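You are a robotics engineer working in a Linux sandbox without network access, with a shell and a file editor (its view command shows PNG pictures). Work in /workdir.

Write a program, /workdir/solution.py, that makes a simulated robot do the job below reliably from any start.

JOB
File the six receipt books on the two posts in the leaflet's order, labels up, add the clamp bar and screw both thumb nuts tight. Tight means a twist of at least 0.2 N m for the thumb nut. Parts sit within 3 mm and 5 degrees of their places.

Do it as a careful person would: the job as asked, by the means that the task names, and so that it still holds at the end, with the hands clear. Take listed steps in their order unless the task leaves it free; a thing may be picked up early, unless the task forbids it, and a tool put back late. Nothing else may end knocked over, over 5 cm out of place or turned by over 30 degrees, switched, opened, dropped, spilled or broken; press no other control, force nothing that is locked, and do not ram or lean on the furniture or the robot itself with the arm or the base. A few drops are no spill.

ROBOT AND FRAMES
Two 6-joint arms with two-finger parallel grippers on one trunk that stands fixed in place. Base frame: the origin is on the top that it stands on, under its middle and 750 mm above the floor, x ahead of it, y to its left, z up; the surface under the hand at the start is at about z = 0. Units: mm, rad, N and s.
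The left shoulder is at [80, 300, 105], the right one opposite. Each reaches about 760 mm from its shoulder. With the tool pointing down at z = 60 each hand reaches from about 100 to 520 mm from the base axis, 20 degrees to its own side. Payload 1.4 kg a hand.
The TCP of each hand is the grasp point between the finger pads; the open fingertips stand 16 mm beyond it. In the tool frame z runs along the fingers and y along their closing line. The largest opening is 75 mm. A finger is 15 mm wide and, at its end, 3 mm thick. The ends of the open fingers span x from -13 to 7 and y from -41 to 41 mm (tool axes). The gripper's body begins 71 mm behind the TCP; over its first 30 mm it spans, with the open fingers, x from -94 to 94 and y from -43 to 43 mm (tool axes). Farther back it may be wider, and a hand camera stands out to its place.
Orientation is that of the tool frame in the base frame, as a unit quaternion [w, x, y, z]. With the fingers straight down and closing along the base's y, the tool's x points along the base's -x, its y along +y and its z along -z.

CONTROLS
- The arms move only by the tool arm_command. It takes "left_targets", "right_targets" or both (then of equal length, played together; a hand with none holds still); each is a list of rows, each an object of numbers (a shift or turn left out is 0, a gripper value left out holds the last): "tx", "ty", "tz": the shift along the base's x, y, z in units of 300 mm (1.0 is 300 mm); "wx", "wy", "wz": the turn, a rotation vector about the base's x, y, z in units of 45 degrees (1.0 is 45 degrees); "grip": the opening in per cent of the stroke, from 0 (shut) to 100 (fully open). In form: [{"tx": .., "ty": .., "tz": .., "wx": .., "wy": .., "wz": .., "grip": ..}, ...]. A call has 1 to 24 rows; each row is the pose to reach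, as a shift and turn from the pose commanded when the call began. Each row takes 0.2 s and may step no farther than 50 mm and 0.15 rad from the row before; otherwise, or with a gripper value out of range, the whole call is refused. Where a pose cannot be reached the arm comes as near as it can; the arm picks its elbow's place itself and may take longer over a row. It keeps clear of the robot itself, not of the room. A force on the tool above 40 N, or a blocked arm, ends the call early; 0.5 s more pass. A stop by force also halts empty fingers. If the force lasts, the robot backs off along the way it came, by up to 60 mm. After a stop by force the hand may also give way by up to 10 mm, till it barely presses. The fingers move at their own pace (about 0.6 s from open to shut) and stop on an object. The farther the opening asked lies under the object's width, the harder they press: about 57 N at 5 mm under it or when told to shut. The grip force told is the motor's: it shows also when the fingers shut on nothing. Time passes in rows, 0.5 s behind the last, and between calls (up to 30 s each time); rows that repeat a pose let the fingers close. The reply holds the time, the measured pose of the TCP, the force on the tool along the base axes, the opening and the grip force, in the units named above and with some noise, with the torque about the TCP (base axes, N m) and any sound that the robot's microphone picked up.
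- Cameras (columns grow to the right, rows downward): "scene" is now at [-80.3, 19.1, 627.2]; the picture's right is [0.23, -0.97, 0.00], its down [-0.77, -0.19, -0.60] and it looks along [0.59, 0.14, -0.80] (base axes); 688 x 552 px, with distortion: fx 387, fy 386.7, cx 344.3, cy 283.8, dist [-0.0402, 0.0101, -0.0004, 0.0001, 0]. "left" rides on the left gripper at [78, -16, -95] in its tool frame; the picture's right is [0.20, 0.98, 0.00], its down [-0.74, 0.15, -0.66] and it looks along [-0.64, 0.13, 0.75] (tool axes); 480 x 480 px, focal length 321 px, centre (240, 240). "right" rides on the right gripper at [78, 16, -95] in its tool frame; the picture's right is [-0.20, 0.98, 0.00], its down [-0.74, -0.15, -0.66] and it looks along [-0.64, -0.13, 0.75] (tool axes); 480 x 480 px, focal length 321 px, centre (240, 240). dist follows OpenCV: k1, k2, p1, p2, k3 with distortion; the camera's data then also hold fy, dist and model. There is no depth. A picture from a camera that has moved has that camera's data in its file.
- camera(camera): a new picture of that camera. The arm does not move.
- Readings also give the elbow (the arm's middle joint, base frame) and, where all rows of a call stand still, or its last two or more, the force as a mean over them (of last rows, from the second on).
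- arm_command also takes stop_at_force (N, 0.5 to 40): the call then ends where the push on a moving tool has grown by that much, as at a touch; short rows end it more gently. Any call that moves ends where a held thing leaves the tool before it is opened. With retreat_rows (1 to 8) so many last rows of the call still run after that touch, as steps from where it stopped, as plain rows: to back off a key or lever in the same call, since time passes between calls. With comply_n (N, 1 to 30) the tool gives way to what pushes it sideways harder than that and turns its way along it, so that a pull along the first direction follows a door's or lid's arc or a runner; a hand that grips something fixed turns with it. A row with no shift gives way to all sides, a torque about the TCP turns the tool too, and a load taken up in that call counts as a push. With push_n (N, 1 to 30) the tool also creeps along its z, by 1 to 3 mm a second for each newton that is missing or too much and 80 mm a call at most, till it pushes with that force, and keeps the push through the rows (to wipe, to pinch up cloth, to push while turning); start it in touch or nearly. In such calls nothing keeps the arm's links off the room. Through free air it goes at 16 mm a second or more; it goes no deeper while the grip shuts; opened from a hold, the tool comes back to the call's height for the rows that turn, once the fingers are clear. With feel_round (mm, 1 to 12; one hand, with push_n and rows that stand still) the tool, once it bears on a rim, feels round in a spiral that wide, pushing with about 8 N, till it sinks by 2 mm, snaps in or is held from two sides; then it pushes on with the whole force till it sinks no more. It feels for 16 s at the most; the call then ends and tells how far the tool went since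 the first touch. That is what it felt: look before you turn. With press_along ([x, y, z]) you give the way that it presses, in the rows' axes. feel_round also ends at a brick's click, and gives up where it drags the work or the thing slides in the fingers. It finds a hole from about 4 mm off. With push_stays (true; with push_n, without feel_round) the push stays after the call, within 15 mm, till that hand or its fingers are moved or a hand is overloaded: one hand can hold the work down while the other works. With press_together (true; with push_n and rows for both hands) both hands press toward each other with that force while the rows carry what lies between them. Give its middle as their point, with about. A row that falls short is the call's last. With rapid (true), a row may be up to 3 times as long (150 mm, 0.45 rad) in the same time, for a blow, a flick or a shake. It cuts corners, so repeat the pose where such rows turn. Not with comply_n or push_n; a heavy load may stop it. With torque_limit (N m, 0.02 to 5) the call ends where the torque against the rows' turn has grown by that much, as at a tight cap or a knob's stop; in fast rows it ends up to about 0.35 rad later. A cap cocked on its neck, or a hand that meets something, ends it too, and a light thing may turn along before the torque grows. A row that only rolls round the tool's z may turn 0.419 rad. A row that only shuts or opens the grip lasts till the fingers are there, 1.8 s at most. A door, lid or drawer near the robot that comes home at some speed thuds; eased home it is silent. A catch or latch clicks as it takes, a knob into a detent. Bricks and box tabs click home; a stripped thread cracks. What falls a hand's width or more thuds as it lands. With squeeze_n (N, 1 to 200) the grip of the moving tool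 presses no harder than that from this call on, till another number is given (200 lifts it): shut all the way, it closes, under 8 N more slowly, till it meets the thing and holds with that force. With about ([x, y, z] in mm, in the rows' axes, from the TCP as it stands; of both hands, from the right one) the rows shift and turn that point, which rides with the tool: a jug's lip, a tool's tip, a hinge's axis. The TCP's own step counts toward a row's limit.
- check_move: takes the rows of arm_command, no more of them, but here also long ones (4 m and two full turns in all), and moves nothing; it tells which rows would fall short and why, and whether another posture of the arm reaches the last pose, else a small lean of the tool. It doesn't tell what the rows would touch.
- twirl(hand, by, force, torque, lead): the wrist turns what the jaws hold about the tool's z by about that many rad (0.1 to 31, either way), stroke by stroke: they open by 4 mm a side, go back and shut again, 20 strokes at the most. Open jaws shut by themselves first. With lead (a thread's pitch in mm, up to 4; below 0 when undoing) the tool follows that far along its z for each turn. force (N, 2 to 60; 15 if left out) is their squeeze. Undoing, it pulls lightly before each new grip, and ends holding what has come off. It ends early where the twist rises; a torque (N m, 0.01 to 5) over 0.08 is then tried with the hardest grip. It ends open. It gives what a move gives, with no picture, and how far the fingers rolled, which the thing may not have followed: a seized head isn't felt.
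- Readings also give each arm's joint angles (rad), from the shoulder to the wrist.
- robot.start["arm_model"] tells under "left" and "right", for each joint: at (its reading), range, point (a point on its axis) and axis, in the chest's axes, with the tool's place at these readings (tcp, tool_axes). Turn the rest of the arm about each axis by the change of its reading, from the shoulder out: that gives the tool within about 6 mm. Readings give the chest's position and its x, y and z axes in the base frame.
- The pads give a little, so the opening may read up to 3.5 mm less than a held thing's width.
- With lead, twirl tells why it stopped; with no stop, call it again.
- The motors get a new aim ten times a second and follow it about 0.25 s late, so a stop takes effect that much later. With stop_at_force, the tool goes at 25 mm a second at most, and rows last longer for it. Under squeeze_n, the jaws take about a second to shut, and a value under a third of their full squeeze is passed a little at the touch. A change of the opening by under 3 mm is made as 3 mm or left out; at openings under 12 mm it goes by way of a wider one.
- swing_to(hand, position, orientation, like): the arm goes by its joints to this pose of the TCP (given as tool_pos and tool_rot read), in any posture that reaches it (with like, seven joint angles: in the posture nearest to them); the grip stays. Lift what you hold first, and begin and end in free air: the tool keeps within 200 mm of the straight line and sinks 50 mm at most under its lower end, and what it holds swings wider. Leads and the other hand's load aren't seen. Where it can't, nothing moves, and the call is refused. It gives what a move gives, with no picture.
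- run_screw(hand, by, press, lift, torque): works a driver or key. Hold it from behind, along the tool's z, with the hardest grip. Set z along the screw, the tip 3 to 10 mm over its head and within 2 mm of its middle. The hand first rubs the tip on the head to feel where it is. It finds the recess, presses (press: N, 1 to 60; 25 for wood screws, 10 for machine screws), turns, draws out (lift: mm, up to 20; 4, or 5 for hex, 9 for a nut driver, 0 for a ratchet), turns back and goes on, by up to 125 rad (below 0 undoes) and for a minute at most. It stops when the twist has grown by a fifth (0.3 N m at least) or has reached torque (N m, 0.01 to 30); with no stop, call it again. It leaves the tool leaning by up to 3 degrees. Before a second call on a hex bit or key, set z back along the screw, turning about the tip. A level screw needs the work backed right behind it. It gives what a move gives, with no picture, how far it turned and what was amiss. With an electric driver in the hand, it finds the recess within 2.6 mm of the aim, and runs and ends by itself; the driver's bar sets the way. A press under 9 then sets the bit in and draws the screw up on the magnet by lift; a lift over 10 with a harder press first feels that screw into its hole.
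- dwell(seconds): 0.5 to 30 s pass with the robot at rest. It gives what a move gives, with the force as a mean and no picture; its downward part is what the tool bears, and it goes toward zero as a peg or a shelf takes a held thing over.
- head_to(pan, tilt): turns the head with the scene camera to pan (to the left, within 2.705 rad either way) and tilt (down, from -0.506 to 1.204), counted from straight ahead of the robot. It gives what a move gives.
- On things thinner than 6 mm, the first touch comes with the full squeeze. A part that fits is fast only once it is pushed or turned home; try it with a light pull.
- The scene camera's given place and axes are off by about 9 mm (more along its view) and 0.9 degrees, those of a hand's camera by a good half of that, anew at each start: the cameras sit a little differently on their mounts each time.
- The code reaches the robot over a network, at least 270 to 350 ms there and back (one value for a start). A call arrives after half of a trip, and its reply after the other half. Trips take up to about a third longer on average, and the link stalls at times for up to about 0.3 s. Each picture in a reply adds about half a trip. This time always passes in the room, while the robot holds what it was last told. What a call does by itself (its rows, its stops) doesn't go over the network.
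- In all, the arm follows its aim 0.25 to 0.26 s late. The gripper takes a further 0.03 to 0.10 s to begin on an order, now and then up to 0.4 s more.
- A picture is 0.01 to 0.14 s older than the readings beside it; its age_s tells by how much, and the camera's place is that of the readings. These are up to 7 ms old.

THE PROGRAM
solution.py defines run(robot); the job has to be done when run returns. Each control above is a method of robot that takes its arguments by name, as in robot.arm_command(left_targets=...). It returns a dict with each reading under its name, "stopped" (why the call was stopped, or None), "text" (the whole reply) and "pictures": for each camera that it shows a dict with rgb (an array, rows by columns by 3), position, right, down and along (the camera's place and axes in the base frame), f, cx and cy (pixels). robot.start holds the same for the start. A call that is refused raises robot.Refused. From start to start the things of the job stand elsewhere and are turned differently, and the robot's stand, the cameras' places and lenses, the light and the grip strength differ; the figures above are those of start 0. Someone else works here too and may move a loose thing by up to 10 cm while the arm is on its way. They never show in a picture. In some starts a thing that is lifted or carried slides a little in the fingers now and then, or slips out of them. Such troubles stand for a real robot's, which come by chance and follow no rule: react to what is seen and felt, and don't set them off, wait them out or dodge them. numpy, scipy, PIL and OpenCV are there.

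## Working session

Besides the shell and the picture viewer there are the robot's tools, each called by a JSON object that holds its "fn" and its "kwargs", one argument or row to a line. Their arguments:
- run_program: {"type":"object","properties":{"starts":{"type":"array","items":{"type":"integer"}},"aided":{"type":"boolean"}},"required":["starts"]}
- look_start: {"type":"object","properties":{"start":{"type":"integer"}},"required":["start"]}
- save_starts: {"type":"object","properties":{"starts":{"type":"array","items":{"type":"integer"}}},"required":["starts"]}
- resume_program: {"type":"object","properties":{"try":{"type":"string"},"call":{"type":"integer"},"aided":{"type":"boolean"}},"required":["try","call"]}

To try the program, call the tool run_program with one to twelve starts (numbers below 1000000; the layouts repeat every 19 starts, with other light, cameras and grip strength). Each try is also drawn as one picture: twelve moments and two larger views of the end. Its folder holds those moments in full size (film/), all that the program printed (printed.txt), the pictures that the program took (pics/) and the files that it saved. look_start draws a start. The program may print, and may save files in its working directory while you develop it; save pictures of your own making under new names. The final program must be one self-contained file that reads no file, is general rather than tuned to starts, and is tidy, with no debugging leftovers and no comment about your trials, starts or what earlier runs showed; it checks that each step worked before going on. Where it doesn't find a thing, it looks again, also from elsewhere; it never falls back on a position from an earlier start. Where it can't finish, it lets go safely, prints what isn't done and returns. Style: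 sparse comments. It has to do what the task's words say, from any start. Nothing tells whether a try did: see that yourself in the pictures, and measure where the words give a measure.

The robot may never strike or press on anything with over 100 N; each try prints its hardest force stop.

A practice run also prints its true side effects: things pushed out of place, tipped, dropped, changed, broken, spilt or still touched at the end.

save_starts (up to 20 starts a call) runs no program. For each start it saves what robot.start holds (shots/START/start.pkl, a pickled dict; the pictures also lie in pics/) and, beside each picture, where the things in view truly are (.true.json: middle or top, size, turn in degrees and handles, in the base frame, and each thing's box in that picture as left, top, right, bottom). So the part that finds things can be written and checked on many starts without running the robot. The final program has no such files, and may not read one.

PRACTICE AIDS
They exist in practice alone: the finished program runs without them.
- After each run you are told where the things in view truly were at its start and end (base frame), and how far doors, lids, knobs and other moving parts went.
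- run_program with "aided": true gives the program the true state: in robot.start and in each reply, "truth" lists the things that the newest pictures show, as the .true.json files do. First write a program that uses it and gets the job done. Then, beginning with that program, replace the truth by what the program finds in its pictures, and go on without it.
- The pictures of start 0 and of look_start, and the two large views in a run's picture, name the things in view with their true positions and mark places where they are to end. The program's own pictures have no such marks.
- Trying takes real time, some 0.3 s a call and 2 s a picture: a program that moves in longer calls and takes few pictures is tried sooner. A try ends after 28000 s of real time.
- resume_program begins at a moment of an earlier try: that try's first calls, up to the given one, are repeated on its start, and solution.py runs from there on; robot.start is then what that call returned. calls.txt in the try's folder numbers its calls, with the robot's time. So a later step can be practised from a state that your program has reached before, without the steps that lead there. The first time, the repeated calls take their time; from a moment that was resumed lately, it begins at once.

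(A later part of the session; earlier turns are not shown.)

```bash
cd /workdir; wc -l src/*.py dev/*.py; cat src/10_geom.py src/20_arm.py
```

```text
   102 src/10_geom.py
   200 src/20_arm.py
   341 src/30_vision.py
   251 src/40_parts.py
    77 src/50_calib.py
   294 src/60_desk.py
   150 src/70_plan.py
   418 src/80_job.py
    25 dev/cols.py
    10 dev/crop.py
    20 dev/full.py
    22 dev/geofit.py
    49 dev/kin0.py
    42 dev/lib0.py
    58 dev/load.py
    19 dev/meas.py
    11 dev/mont.py
    15 dev/moves.py
    62 dev/rec.py
    23 dev/t1.py
    16 dev/t10.py
    14 dev/t11.py
    22 dev/t12.py
    15 dev/t13.py
    20 dev/t14.py
    34 dev/t2.py
    27 dev/t3.py
    12 dev/t4.py
    10 dev/t5.py
    29 dev/t6.py
    28 dev/t7.py
    22 dev/t8.py
    30 dev/t9.py
    10 dev/truth.py
    22 dev/views.py
    67 dev/vis0.py
  2567 total
"""Files six receipt books on a two-post base, adds the clamp bar and tightens both thumb nuts."""
import itertools
from collections import namedtuple
from contextlib import suppress

import cv2
import numpy as np
from numpy.linalg import norm
from scipy.optimize import least_squares
from scipy.spatial.transform import Rotation

rad = np.radians
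X, Y, Z = np.eye(3)


def rot(v):
    return cv2.Rodrigues(np.array(v, float))[0]


def rotvec(R):
    return Rotation.from_matrix(R).as_rotvec()


def pose(p=(0, 0, 0), R=None):
    T = np.eye(4)
    T[:3, 3] = p
    if R is not None:
        T[:3, :3] = R
    return T


def turn(v):
    return pose(R=rot(v))


def inv(T):
    return pose(-T[:3, :3].T @ T[:3, 3], T[:3, :3].T)


def apply(T, P):
    return np.asarray(P, float) @ T[:3, :3].T + T[:3, 3]


def nudge(x):
    return pose(x[:3], rot(x[3:6]))


def unit(v):
    return v / (norm(v, axis=-1, keepdims=True) + 1e-12)


def ortho(R):
    U, _, V = np.linalg.svd(R)
    return U @ V


def wrap(a):
    return (a + np.pi) % (2 * np.pi) - np.pi


def yaw_of(T):
    return np.arctan2(T[1, 0], T[0, 0])


def tilt_of(T):
    return np.arccos(np.clip(T[2, 2], -1, 1))


def flat(x, y, z, yaw):
    return pose([x, y, z], rot(Z * yaw))


def gap(A, B):
    """Shift and turn, in the outer frame's axes, that take A to B."""
    return np.r_[B[:3, 3] - A[:3, 3], rotvec(B[:3, :3] @ A[:3, :3].T)]


def moved(T, x):
    return pose(T[:3, 3] + x[:3], rot(x[3:6]) @ T[:3, :3])


def raised(T, dz):
    return pose(Z * dz) @ T


CORNERS = np.array(list(itertools.product((0, 1), repeat=3)))


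def corners(lo, hi):
    return np.where(CORNERS, hi, lo).astype(float)


DOWN = pose(R=np.diag([-1.0, 1.0, -1.0]))


def downward(p, yaw, pitch=0.0):
    """Tool pose with the camera looking toward yaw; a positive pitch leans the fingers that way."""
    return pose(p) @ turn(Z * yaw) @ turn(-Y * pitch) @ DOWN


class Failed(Exception):
    """A step did not work and may be tried anew."""


JOINTS = [0, 1, 3, 4, 5, 6]
OPEN = 75.0
CAMERA_AT = {'left': [77.7, -16.2, -94.7], 'right': [77.7, 16.2, -94.7]}


class Arm:
    """One arm. Poses are true ones: the readings corrected by the calibration."""

    def __init__(self, robot, side):
        self.robot, self.side = robot, side
        start = robot.start
        model, chest = start['arm_model'][side], np.array(start['chest position'])
        self.home = np.array(model['at'])[JOINTS]
        self.limits = np.array(model['range'])[JOINTS]
        self.points = np.array(model['point'])[JOINTS] + chest
        self.axes = unit(np.array(model['axis'])[JOINTS])
        self.tool = pose(np.array(model['tcp']) + chest, ortho(np.array(model['tool_axes']).T))
        self.foot = self.points[0, :2]
        self.offsets, self.shift = np.zeros(6), np.zeros(3)
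        self.cast = np.ones(3)
        self.held = {}
        self.note(start)
        camera = camera_pose(start['pictures'][side])
        self.given_mount = pose(CAMERA_AT[side], self.read[:3, :3].T @ camera[:3, :3])
        self.mount = self.given_mount.copy()
        self.camera_shifts = [camera[:3, 3] - (self.read @ self.given_mount)[:3, 3]]

    def chain(self, q):
        """Tool pose at these joint angles, and its Jacobian."""
        T, axes, points = np.eye(4), [], []
        for axis, point, angle in zip(self.axes, self.points, q - self.home):
            axes.append(T[:3, :3] @ axis)
            points.append(apply(T, point))
            R = rot(axis * angle)
            T = T @ pose(point - R @ point, R)
        T, axes = T @ self.tool, np.array(axes)
        return T, np.vstack([np.cross(axes, T[:3, 3] - points).T, axes.T])

    def angles(self, T, q):
        scale = np.array([1, 1, 1, 200, 200, 200])
        for _ in range(16):
            now, J = self.chain(q)
            error, J = gap(now, T) * scale, J * scale[:, None]
            if norm(error) < 0.03:
                return q
            step = np.linalg.solve(J.T @ J + 10 * np.eye(6), J.T @ error)
            q = q + step * min(1, 0.6 / abs(step).max())
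        return None

    def solve(self, T, margin=0.03):
        """Joint angles that reach a true pose, or None."""
        T = pose(-self.shift) @ T
        x, y = apply(T, [-44, 0, -165])[:2] - self.foot
        azimuth = np.arctan2(y, x)
        if np.hypot(x, y) > 530:
            return None
        across = rot(Z * azimuth) @ Y
        roll = np.arctan2(T[:3, 0] @ across, T[:3, 1] @ across)
        q = self.home.copy()
        q[0], q[5] = azimuth * np.sign(self.axes[0, 2]), -roll * np.sign(self.axes[5, 2])
        q = self.angles(T, q)
        if q is None:
            return None
        q = q - self.offsets
        return q if self.room(q) > margin else None

    def room(self, q):
        """How far the joints are from their ends and the elbow from straight."""
        return min((q - self.limits[:, 0]).min(), (self.limits[:, 1] - q).min(), (q[2] - 0.35) / 2)

    def reach(self, T, most=50):
        """Joint angles for a pose, with the fingers leaning outward as far as that needs."""
        out = unit(np.r_[T[:2, 3] - self.foot, 0])
        for lean in range(0, most + 1, 3):
            q = self.solve(moved(T, np.r_[0, 0, 0, np.cross(out, Z) * rad(lean)]))
            if q is not None:
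                return q
        return None

    def cramped(self, q):
        """Whether the hand is so near an arm's foot or the head's mast that it may meet them."""
        P = apply(self.pose_at(q), [[0, 0, 0], [-44, 0, -100]])[:, :2]
        return any(norm(P - self.foot * [1, side] * abs(side), axis=1).min() < 170 for side in (-1, 0, 1))

    def pose_at(self, q):
        return pose(self.shift) @ self.chain(q + self.offsets)[0]

    def note(self, reply):
        def get(name):
            return np.array(reply[f'{self.side}_{name}'], float)

        self.read = pose(get('tool_pos'), Rotation.from_quat(np.roll(get('tool_rot'), -1)).as_matrix())
        rough = get('joint angles')[JOINTS]
        fine = self.angles(self.read, rough)
        self.q = rough if fine is None else fine
        self.opening, self.squeeze, self.force = float(get('opening')), float(get('grasp_force')), get('wrist_force')
        self.reply = reply
        return reply

    @property
    def pose(self):
        return self.pose_at(self.q)

    def targets(self, steps, grip=None):
        rows = [dict(zip(('tx', 'ty', 'tz', 'wx', 'wy', 'wz'), np.r_[step[:3] / 300, step[3:] / rad(45)].tolist()))
                for step in steps]
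        if grip is not None:
            for row, opening in zip(rows, np.broadcast_to(grip, len(rows))):
                row['grip'] = float(np.clip(opening / OPEN * 100, 0, 100))
        return {f'{self.side}_targets': rows}

    def rows(self, steps, grip=None, **options):
        """Runs shifts and turns counted from the present command; returns why it was stopped, if it was."""
        try:
            reply = self.note(self.robot.arm_command(**self.targets(steps, grip), **options))
        except self.robot.Refused as refusal:
            return str(refusal)
        return reply['stopped'] or ('out of reach' if 'out of reach' in reply['text'] else None)

    def allows(self, path):
        """Whether the robot finds that the arm keeps clear of its body along these joint angles."""
        steps, count = [np.zeros(6)], 24 // len(path)
        for a, b in zip([self.q] + path, path):
            for i in range(count):
                step = gap(self.read, self.chain(a + (b - a) * (i + 1) / count)[0])
                if norm(step[3:] - steps[-1][3:]) > np.pi:
                    step[3:] -= 2 * np.pi * unit(step[3:])
                steps.append(step)
        return 'fall short' not in self.robot.check_move(**self.targets(steps[1:]))['text']

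    def follow(self, path, speed=35, grip=None, **options):
        """Moves through joint angles at speed mm a row; returns why it was stopped, if it was."""
        poses, last = [], self.q
        for q in path:
            rates = np.array([self.chain(last + (q - last) * s)[1] @ (q - last) for s in (0, 0.5, 1)])
            count = int(max(norm(rates[:, :3], axis=1).max() / speed, norm(rates[:, 3:], axis=1).max() / 0.12)) + 1
            poses += [self.chain(last + (q - last) * (i + 1) / count)[0] for i in range(count)]
            last = q
        for i in range(0, len(poses), 24):
            stopped = self.rows([gap(self.read, T) for T in poses[i:i + 24]], grip, **options)
            if stopped:
                return stopped
        return None

    def glide(self, T, speed=15, **options):
        """Moves in a straight line."""
        start = self.pose
        step = gap(start, T)
        count = int(norm(step[:3]) / 20) + 1
        path = [self.reach(moved(start, step * (i + 1) / count)) for i in range(count)]
        if any(q is None for q in path):
            raise Failed('out of reach')
        stopped = self.follow(path, speed, **options)
        if stopped:
            raise Failed(stopped)

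    def step_to(self, T):
        """The row that leads to a true pose near by."""
        q = self.reach(T)
        if q is None:
            raise Failed('out of reach')
        return gap(self.read, self.chain(q)[0])

    def settle(self, T, tolerance=0.6, passes=3):
        """Works off what friction leaves of a move, ending each pass in a fading shake that frees the joints."""
        for i in range(passes):
            error = gap(self.pose, T)
            if i and norm(error[:2]) < tolerance and abs(error[2]) < 2 * tolerance and norm(error[3:]) < rad(tolerance):
                break
            step, lead = self.step_to(T), int(max(norm(error[:3]) / 10, norm(error[3:]) / 0.08)) + 1
            if lead > 12:
                self.glide(T)
                continue
            rows = [step * (k + 1) / lead for k in range(lead)]
            stopped = self.rows(rows + [step + circling(k / 4, 2.5 * (1 - k / 10)) for k in range(11)])
            if stopped:
                raise Failed(stopped)

    def grip(self, opening, **options):
        self.rows([np.zeros(6)], opening, **options)

    def look(self):
        picture = self.robot.camera(camera=self.side)['pictures'][self.side]
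        camera = camera_pose(picture)
        self.camera_shifts.append(camera[:3, 3] - (self.read @ self.given_mount)[:3, 3])
        read = pose(-np.median(self.camera_shifts, 0)) @ camera @ inv(self.given_mount)
        q = self.angles(read, self.q)
        if q is not None:
            self.read, self.q = read, q
        return picture


def circling(turns, radius):
    return np.r_[radius * np.cos(2 * np.pi * turns), radius * np.sin(2 * np.pi * turns), 0, 0, 0, 0]


def camera_pose(picture):
    return pose(picture['position'], ortho(np.array([picture[k] for k in ('right', 'down', 'along')]).T))
```

```bash
cd /workdir; cat src/80_job.py
```

```text
SNUG, TIGHT = 0.25, 0.32
ATTEMPTS = 7


class Hands(Planner):
    """Takes parts, and lays them down."""

    def refit(self, arm, part, span):
        """Looks at a part that lies about where it is thought to, and notes its pose."""
        view, T = self.look(arm), self.places[part]
        starts = edge_search(view, part, swivelled(T, -3, 0, 3), span, span, 1.0 if span < 8 else 2.0, 3)
        fit = best_fit(view, part, starts, T, part.POLISH)
        log('   refit', part.name, *(fit and (round(fit.score, 2), fit.count, g6(gap(T, fit.T))) or ()))
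        if fit.score < part.SURE:
            self.examined.discard(part)
            raise Failed('it is not where it was')
        self.places[part] = fit.T

    def pick(self, part, plan):
        """Takes and lifts a part; returns the view of it in the fingers."""
        arm, grasp = plan.arm, plan.grasp
        planned = part.grasp_frame(self.places[part])

        def tool(back):
            T = part.grasp_frame(self.places[part])
            if isinstance(part, Nut):
                T = pose(apply(self.places[part], part.middle) - apply(planned, part.middle)) @ planned
            return T @ grasp.tool @ pose(-Z * back)

        self.travel(arm, arm.reach(tool(HOVER)), OPEN)
        self.refit(arm, part, 12)
        arm.glide(tool(30), 20)
        self.refit(arm, part, 3)
        self.examined.discard(part)
        arm.glide(tool(24), grip=min(OPEN, grasp.width + SPREAD))
        arm.glide(tool(3), 10)
        arm.settle(tool(0), 0.8, 2)
        log('   at grasp', g6(gap(arm.pose, tool(0))))
        arm.grip(0, squeeze_n=part.SQUEEZE)
        log('   opening', arm.opening, arm.squeeze)
        if not grasp.width - 5 < arm.opening < grasp.width + 6:
            raise Failed('the fingers missed it')
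        arm.held = {part: grasp.held}
        P = self.last_seen[part] = self.places.pop(part)[:3, 3]
        arm.glide(raised(arm.pose, max(35, (POST_TOP + 20 - P[2]) * self.over_base(P, 0))), 10)
        return self.check_hold(arm, part)

    def check_hold(self, arm, part):
        """Looks how the part sits in the fingers; returns the view."""
        view, T = self.look(arm), arm.pose @ arm.held[part]
        fit = Fit([view], part, T, (8, 5, 3, 2, 2), sigma=(8, 8, 8, 6, 6, 6))
        if fit.score < 0.8:
            turned = [moved(T, np.r_[0, 0, 0, arm.pose[:3, 1] * rad(angle)]) for angle in range(-15, 16, 5)]
            fit = best_fit(view, part, [fit.T] + edge_search(view, part, turned, 8, 8, 1.0), None, (8, 8, 8, 6, 6, 6))
        H = inv(arm.pose) @ fit.T
        log('   hold', round(fit.score, 2), fit.count, g6(gap(arm.held[part], H)), arm.opening, arm.squeeze)
        if fit.score < part.SURE or arm.squeeze < 5:
            raise Failed('it slipped')
        arm.held[part], view.solids[part] = H, fit.T
        return view

    def let_go(self, arm, part):
        self.last_seen[part] = (arm.pose @ arm.held.pop(part))[:3, 3]
        arm.grip(arm.opening + 14)

    def lay_down(self, arm, part):
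        H = arm.held[part]
        tool = self.spot_for(arm, part, H, self.filings(part, self.places[self.base]))[1]
        if tool is None:
            raise Failed('there is no room to lay it down')
        self.travel(arm, arm.reach(raised(tool, 35)))
        arm.glide(raised(tool, 6), 10)
        arm.glide(raised(tool, -4), 3)
        log('   laid', show(tool @ H), g6(gap(tool, arm.pose)), arm.force)
        T = levelled(arm.pose @ H, part.middle)
        self.places[part] = raised(T, -T[2, 3])
        if tilt_of(arm.pose @ H) < rad(10):
            self.examined.add(part)
        self.let_go(arm, part)
        arm.glide(arm.pose @ pose(-Z * 40), 15)

    def withdraw(self, arm):
        """Lets go of what is not held fast and rises clear of the posts."""
        arm.note(self.robot.dwell(seconds=0.5))
        if arm.squeeze < 5 or arm.opening < 2:
            for part in list(arm.held):
                self.let_go(arm, part)
        try:
            if not arm.held and arm.squeeze > 5:
                arm.grip(arm.opening + 14)
            if arm.pose[2, 3] < 140:
                arm.glide(raised(arm.pose, 145 - arm.pose[2, 3]))
        except Failed:
            arm.rows([np.r_[0, 0, 10 * k, 0, 0, 0] for k in range(1, 5)])

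    def recover(self):
        """Frees the hands after a mishap and looks the desk over anew."""
        for arm in self.arms:
            self.withdraw(arm)
        self.survey()
        for arm in self.arms:
            for part in list(arm.held):
                self.lay_down(arm, part)


class Hunt:
    """The odds of where the posts' tips truly are, along and across the line of sight from where they were seen."""

    SPOTS = np.array(list(itertools.product(np.arange(-7, 7.1, 0.5), np.arange(-5, 5.1, 0.5))))

    def __init__(self, play):
        self.play, self.unsearched = play, np.ones(len(self.SPOTS))

    def near(self, spot):
        return np.exp(-0.5 * (norm(self.SPOTS - spot, axis=-1) / self.play) ** 2)

    def missed(self, spot):
        self.unsearched *= 1 - 0.9 * self.near(spot)

    def doubt(self):
        self.unsearched **= 0.7

    def best(self, height, sight):
        """The likeliest spot. An error along the line of sight also shows in the height of the touch."""
        odds = self.unsearched * (1 + ((self.SPOTS / [2.0, 1.0]) ** 2).sum(1) / 5) ** -3.5
        if height is not None:
            odds = odds / (1 + (height + 0.5 - self.SPOTS[:, 0] * sight[2] / norm(sight[:2])) ** 2 / 4) ** 2
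        return self.SPOTS[(self.near(self.SPOTS[:, None]) @ odds).argmax()]


class Job(Hands):
    """Files the parts and tightens the nuts."""

    def prepare(self):
        """Gets an overview, from other angles of the head if need be, and calibrates the arms by it."""
        for pan, tilt in ((0, 1.0), (0.15, 0.9), (-0.15, 1.1), (0, 0.8)):
            self.places, self.head_error = {}, np.eye(4)
            self.robot.head_to(pan=pan, tilt=tilt)
            try:
                self.survey()
                if self.base in self.places and sum(book in self.places for book in BOOKS) > 2:
                    return self.calibrate()
            except Failed as failure:
                log('FAILED prepare', failure)
                for arm in self.arms:
                    self.withdraw(arm)
        raise Failed('the base and the books could not be sighted')

    def on_posts(self, part, T, base):
        """Whether a part at T has gone down its posts."""
        for seat in part.seats:
            off = inv(base @ seat) @ T
            holes = apply(off, part.HOLES) - part.HOLES
            if norm(holes[:, :2], axis=1).max() < 5.5 and abs(holes[:, 2]).max() < 10 and tilt_of(off) < rad(9):
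                return True
        return False

    def sight_shift(self, arm, view, part, seat):
        """How far beside its seat to hold the part so that the posts' tips and much of the stack show."""
        H, base = arm.held[part], self.places[self.base]
        tool = base @ raised(seat, POST_TOP + 10 - seat[2, 3]) @ inv(H)
        mark, place = self.base.marks[0]
        options = []
        for radius, angle in itertools.product((10, 20, 30, 40, 55, 70), range(0, 360, 30)):
            way = base[:3, :3] @ rot(Z * rad(angle)) @ X
            if arm.solve(pose(way * radius) @ tool) is not None:
                merits = []
                for slack in (-5, 5):
                    T = arm.pose @ inv(pose(way * (radius + slack)) @ tool) @ base
                    P = shown(view, self.base.posts, T)
                    tips = [(norm(P - [x, y, POST_TOP], axis=1) < 12).sum() for x, y, _ in apply(seat, part.HOLES)]
                    merits.append(0.5 * min(tips) + 0.3 * np.mean(tips) + min(len(shown(view, mark, T @ place)), 120) / 6)
                options.append((min(merits) - radius / 10, way * radius))
        if not options:
            raise Failed('the posts are out of reach')
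        return max(options, key=lambda option: option[0])[1]

    def fit_base(self, view):
        """The base's pose as this view shows it."""
        base, held, found = self.places[self.base], view.solids, []
        view.solids = {**{part: base @ part.seats[0] for part in self.base.filed[len(BOOKS):]}, **held}
        for (angles, *box), (mark, place) in itertools.product([((0,), 7, 6, 1.0), ((-4, -2, 0, 2, 4), 18, 12, 1.5)],
                                                               self.base.marks):
            starts = edge_search(view, mark, swivelled(base @ place, *angles), *box)
            fit = best_fit(view, mark, starts, base @ place, (15, 15, 5, 0.8, 0.8, 3))
            found.append((fit.score * min(1, fit.count / 50), fit.T @ inv(place)))
            log('   base', mark.name, round(fit.score, 2), fit.count, g6(gap(base, found[-1][1])), np.sqrt(np.diag(np.linalg.inv(fit.information + 1e-6 * np.eye(6))))[:3])
            if found[-1][0] > 0.66:
                break
        score, T = max(found, key=lambda f: f[0])
        if score < self.base.SURE:
            self.examined.discard(self.base)
            raise Failed('the base is not where it was')
        view.solids = held
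        fit = Fit([view], self.base.posts, T, (3, 2, 2), sigma=(0.8, 0.8, 0.5, 0.1, 0.1, 0.6))
        log('   posts', round(fit.score, 2), fit.count, g6(gap(T, fit.T)))
        self.places[self.base] = flat(*fit.T[:2, 3], 0, yaw_of(fit.T))
        return fit.T

    def seat_for(self, arm, part):
        """The part's seat, turned as suits the way it is held."""
        base, tool = self.places[self.base], inv(arm.held[part])
        if isinstance(part, Nut):
            cost, start, _ = self.stroke(arm, tool, part, base, rad(45))
            seat = inv(base) @ start
        else:
            cost, seat = min(((self.seat_cost(arm, tool, S, base), S) for S in part.seats), key=lambda s: s[0])
        if cost == np.inf:
            raise Failed('it cannot be filed as it is held')
        return seat

    def peck(self, arm, part, goal, sight, hunt):
        """Lowers the part onto the posts' tips here and there till it sinks in; tells whether it did.

        goal is the part's pose with its holes at the tips, sight the camera's line of sight."""
        def tool(z):
            return raised(goal, z) @ inv(arm.held[part])

        along = unit(sight * [1, 1, 0])
        axes, height = np.array([along, np.cross(Z, along)]), None
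        here = hunt.best(height, sight)
        arm.settle(pose(here @ axes) @ tool(5), 0.5)
        down, rows = arm.step_to(pose(here @ axes) @ tool(-9)), [np.zeros(6)]
        for _ in range(5):
            rows += [rows[-1] + down * min(k / 8, 1) + circling(k / 4, part.PLAY * min(k / 4, 1, (13 - k) / 3))
                     for k in range(1, 14)]
            stopped = arm.rows(rows[1:])
            if stopped:
                raise Failed(stopped)
            off = apply(arm.pose @ arm.held[part], part.HOLES) - apply(goal, part.HOLES)
            log('      peck', here, axes @ off.mean(0), off[:, 2], g6(gap(goal, arm.pose @ arm.held[part]))[3:], arm.force)
            if off[:, 2].max() < -3.3:
                return True
            landed, height = axes @ off.mean(0), off[:, 2].mean() if height is None else height
            hunt.missed(landed)
            start, here = 0.6 * landed + 0.4 * here, hunt.best(height, sight)
            down = down * [0, 0, 1, 0, 0, 0]
            shift = np.r_[(here - start) @ axes, 0, 0, 0]
            rows = [-down * k / 3 for k in range(4)] + [shift - down + circling(k / 4, 2 - k / 3) for k in range(7)]
        arm.rows([-down * k / 3 for k in range(1, 5)])
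        return False

    def thread(self, arm, part, view):
        """Sights the posts past the held part and works it onto them; returns the base's pose and the seat."""
        hunt = Hunt(part.PLAY)
        for _ in range(4):
            seat = self.seat_for(arm, part)
            tips = raised(seat, POST_TOP - seat[2, 3])
            beside = pose(self.sight_shift(arm, view, part, seat)) @ self.places[self.base] @ tips @ inv(arm.held[part])
            log('   shift', beside[:3, 3] - (self.places[self.base] @ tips @ inv(arm.held[part]))[:3, 3])
            self.travel(arm, arm.reach(raised(beside, 22)))
            arm.settle(raised(beside, 10), passes=1)
            view = self.check_hold(arm, part)
            base = self.fit_base(view)
            sunk = self.peck(arm, part, base @ tips, unit(apply(base @ tips, part.HOLES).mean(0) - view.eye), hunt)
            view = self.check_hold(arm, part)
            if sunk:
                if isinstance(part, Nut):
                    base = self.fit_base(view)
                off = apply(inv(base @ tips) @ arm.pose @ arm.held[part], part.HOLES) - part.HOLES
                log('      sunk', *off)
                if off[:, 2].max() < -2.8 and norm(off[:, :2], axis=1).max() < 4 * part.PLAY:
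                    return base, seat
            arm.glide(raised(arm.pose, POST_TOP + 20 - (arm.pose @ arm.held[part])[2, 3]), 8)
            view = self.check_hold(arm, part)
            hunt.doubt()
        raise Failed('it does not go onto the posts')

    def put_on(self, arm, part, view):
        """Files a held part, and looks whether it sits."""
        base, seat = self.thread(arm, part, view)
        T, tool = arm.pose @ arm.held[part], inv(arm.held[part])
        if isinstance(part, Nut):
            arm.rows(self.arc(arm, T, tool, 0, rad(45), 0.07))
            log('   nut turned', show(inv(base) @ arm.pose @ arm.held[part]), arm.force)
        else:
            posts = apply(base, [[x, POST_Y, POST_TOP] for x in (-POST_X, POST_X)])
            tool = pose(np.r_[gap(base @ seat, T)[:2], -2]) @ base @ seat @ tool
            while distance_to_boxes(apply(inv(tool), posts), hand_boxes(OPEN)[-1:]) < 3:
                tool = raised(tool, 1)
            arm.glide(tool, 7)
            log('   down', g6(gap(seat, inv(base) @ arm.pose @ arm.held[part])), arm.force)
            if arm.pose[2, 3] > tool[2, 3] + 6:
                arm.rows([circling(k / 5, min(2, k / 2, (16 - k) / 2)) for k in range(17)])
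                log('   shaken', g6(gap(seat, inv(base) @ arm.pose @ arm.held[part])), arm.force)
        self.let_go(arm, part)
        arm.glide(raised(arm.pose, max(22, POST_TOP + 12 - self.last_seen[part][2])))
        view = self.look(arm)
        view.solids = {self.base: base}
        fit = best_fit(view, part, edge_search(view, part, [base @ seat], 3, 6, 1.0, 3), None, (3, 3, 4, 4, 4, 4))
        log('   seated', round(fit.score, 2), g6(gap(seat, inv(base) @ fit.T)))
        if fit.score < part.SURE or not self.on_posts(part, fit.T, base):
            raise Failed('it does not sit')

    def bring(self, part):
        """Gets a part onto the posts, by way of a spot on the desk where no hand can do it at once."""
        for _ in range(5):
            self.locate(part)
            if self.on_posts(part, self.places[part], self.places[self.base]):
                self.last_seen[part] = self.places.pop(part)[:3, 3]
                return self.examined.discard(part)
            plan, at_once = self.plan(part)
            log(part.name, show(self.places[part]), plan.arm.side, round(plan.cost, 1), plan.grasp.tool[:3, 3], plan.grasp.tool[:3, 2], 'direct' if at_once else 'RELAY')
            view = self.pick(part, plan)
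            if at_once:
                return self.put_on(plan.arm, part, view)
            self.lay_down(plan.arm, part)
        raise Failed('it cannot be taken so that it fits')

    @staticmethod
    def arc(arm, start, tool, a, b, rate):
        """Rows that turn the tool clockwise about a nut's axis from angle a to b."""
        path = [arm.reach(start @ turn(-Z * x) @ tool) for x in np.linspace(a, b, int(abs(b - a) / rate) + 2)]
        if any(q is None for q in path):
            raise Failed('out of reach')
        return [gap(arm.chain(path[0])[0], arm.chain(q)[0]) for q in path[1:]]

    def sight_nut(self, arm, nut, start):
        """Where a nut sits on its post as the hand sees it, turned like start, and how high above its seat."""
        view = self.look(arm)
        view.solids = {nut: start}
        seat = self.fit_base(view) @ nut.seats[0]
        view.solids = {}
        fit = best_fit(view, nut, [raised(seat, z) for z in (0, 3, 6)], None, (0.5, 0.5, 4, 2, 2, 2))
        log('   nut seen', round(fit.score, 2), g6(gap(seat, fit.T)))
        if fit.score < 0.5:
            raise Failed('it is not on its post')
        return flat(*fit.T[:3, 3], yaw_of(start)), fit.T[2, 3] - seat[2, 3]

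    def screw(self, nut):
        """Runs a nut down its post and tightens it."""
        cost, arm, tool, start, angle = self.turning(nut, self.places[self.base])
        log('screw', nut.name, cost, arm.side, tool[:3, 2], deg(angle))
        if cost == np.inf:
            raise Failed('it is out of reach')
        self.travel(arm, arm.reach(raised(start @ tool, 32)), NUT_OPENING + 12)
        start, height = self.sight_nut(arm, nut, start)
        arm.glide(raised(start @ tool, 14), grip=NUT_OPENING + 4)
        arm.glide(raised(start @ tool, 2), 6, grip=NUT_OPENING + 2)
        lowest, turns_left = start[2, 3] - height - 0.5, (height + 5) / THREAD_PITCH
        gentle, stops = 2 * (nut in self.base.filed), 0
        reached, stopped = 0, True
        while stops < 2:
            if turns_left < 0:
                raise Failed('it does not get tight')
            if stopped or norm(gap(arm.pose, start @ tool)[:3]) > 3:
                arm.grip(NUT_OPENING)
                if reached > 0.05:
                    arm.rows(self.arc(arm, start, tool, reached, 0, 0.14))
                arm.settle(start @ tool, 0.7, 2)
                arm.grip(0, squeeze_n=HARDEST)
            if not 20 < arm.opening < 27:
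                raise Failed('the fingers missed it')
            end = min(angle, 1.15) if gentle else angle
            rows = self.arc(arm, start, tool, 0, end, 0.05 if gentle else 0.135)
            sink = np.r_[0, 0, min(THREAD_PITCH * end / (2 * np.pi), start[2, 3] - lowest), 0, 0, 0]
            stopped = arm.rows([row - sink * (k + 1) / len(rows) for k, row in enumerate(rows)],
                               torque_limit=TIGHT if gentle else SNUG)
            reached = end / 2 - wrap(yaw_of(arm.pose @ inv(tool)) - yaw_of(start) + end / 2)
            log('      stroke', gentle, round(deg(reached), 1), g6(gap(start @ turn(-Z * reached) @ tool, arm.pose))[:3], arm.force, arm.reply[f'{arm.side}_ft_torque'], arm.opening, arm.squeeze, stopped and stopped[:70])
            if stopped and 'torque' not in stopped:
                raise Failed(stopped)
            turns_left -= max(reached, 0.5) / (2 * np.pi)
            start = raised(start, -sink[2] * reached / end)
            stops = stops + 1 if stopped and gentle else 0
            gentle = 2 if stopped else max(gentle - 1, 0)
            if not stopped:
                back = self.arc(arm, start, tool, end, 0, 0.28)
                rows = [np.zeros(6)] + back + back[-1:] * 3
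                stopped = arm.rows(rows, [NUT_OPENING] * (len(rows) - 1) + [0], rapid=True)
                reached = 0
        probe(self, arm, start, tool, reached)
        arm.grip(NUT_OPENING + 2)
        arm.glide(raised(arm.pose, 30))
        if self.sight_nut(arm, nut, start)[1] > 2.5:
            raise Failed('it is stuck above the bar')

    def fit(self, part):
        """Does the step for one part, trying anew after mishaps."""
        for attempt in range(ATTEMPTS):
            try:
                if attempt:
                    self.recover()
                self.locate(self.base)
                if part not in self.base.filed:
                    self.bring(part)
                if isinstance(part, Nut):
                    self.screw(part)
                if part not in self.base.filed:
                    self.base.filed.append(part)
                return
            except Failed as failure:
                log('FAILED', part.name, failure)
                reason = failure
        raise Failed(f'{part.name}: {reason}')

    def stand_back(self):
        """Lays down what the hands hold and takes them away from the work."""
        for arm in self.arms:
            self.withdraw(arm)
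            for part in list(arm.held):
                with suppress(Failed):
                    self.lay_down(arm, part)
            with suppress(Failed):
                self.park(arm)


def run(robot):
    job = Job(robot)
    try:
        job.prepare()
        for part in job.parts + job.nuts[:1]:
            job.fit(part)
    except Failed as failure:
        print(f'Stopped - {failure}. Not done:', ', '.join(p.name for p in job.parts if p not in job.base.filed))
    job.stand_back()
```

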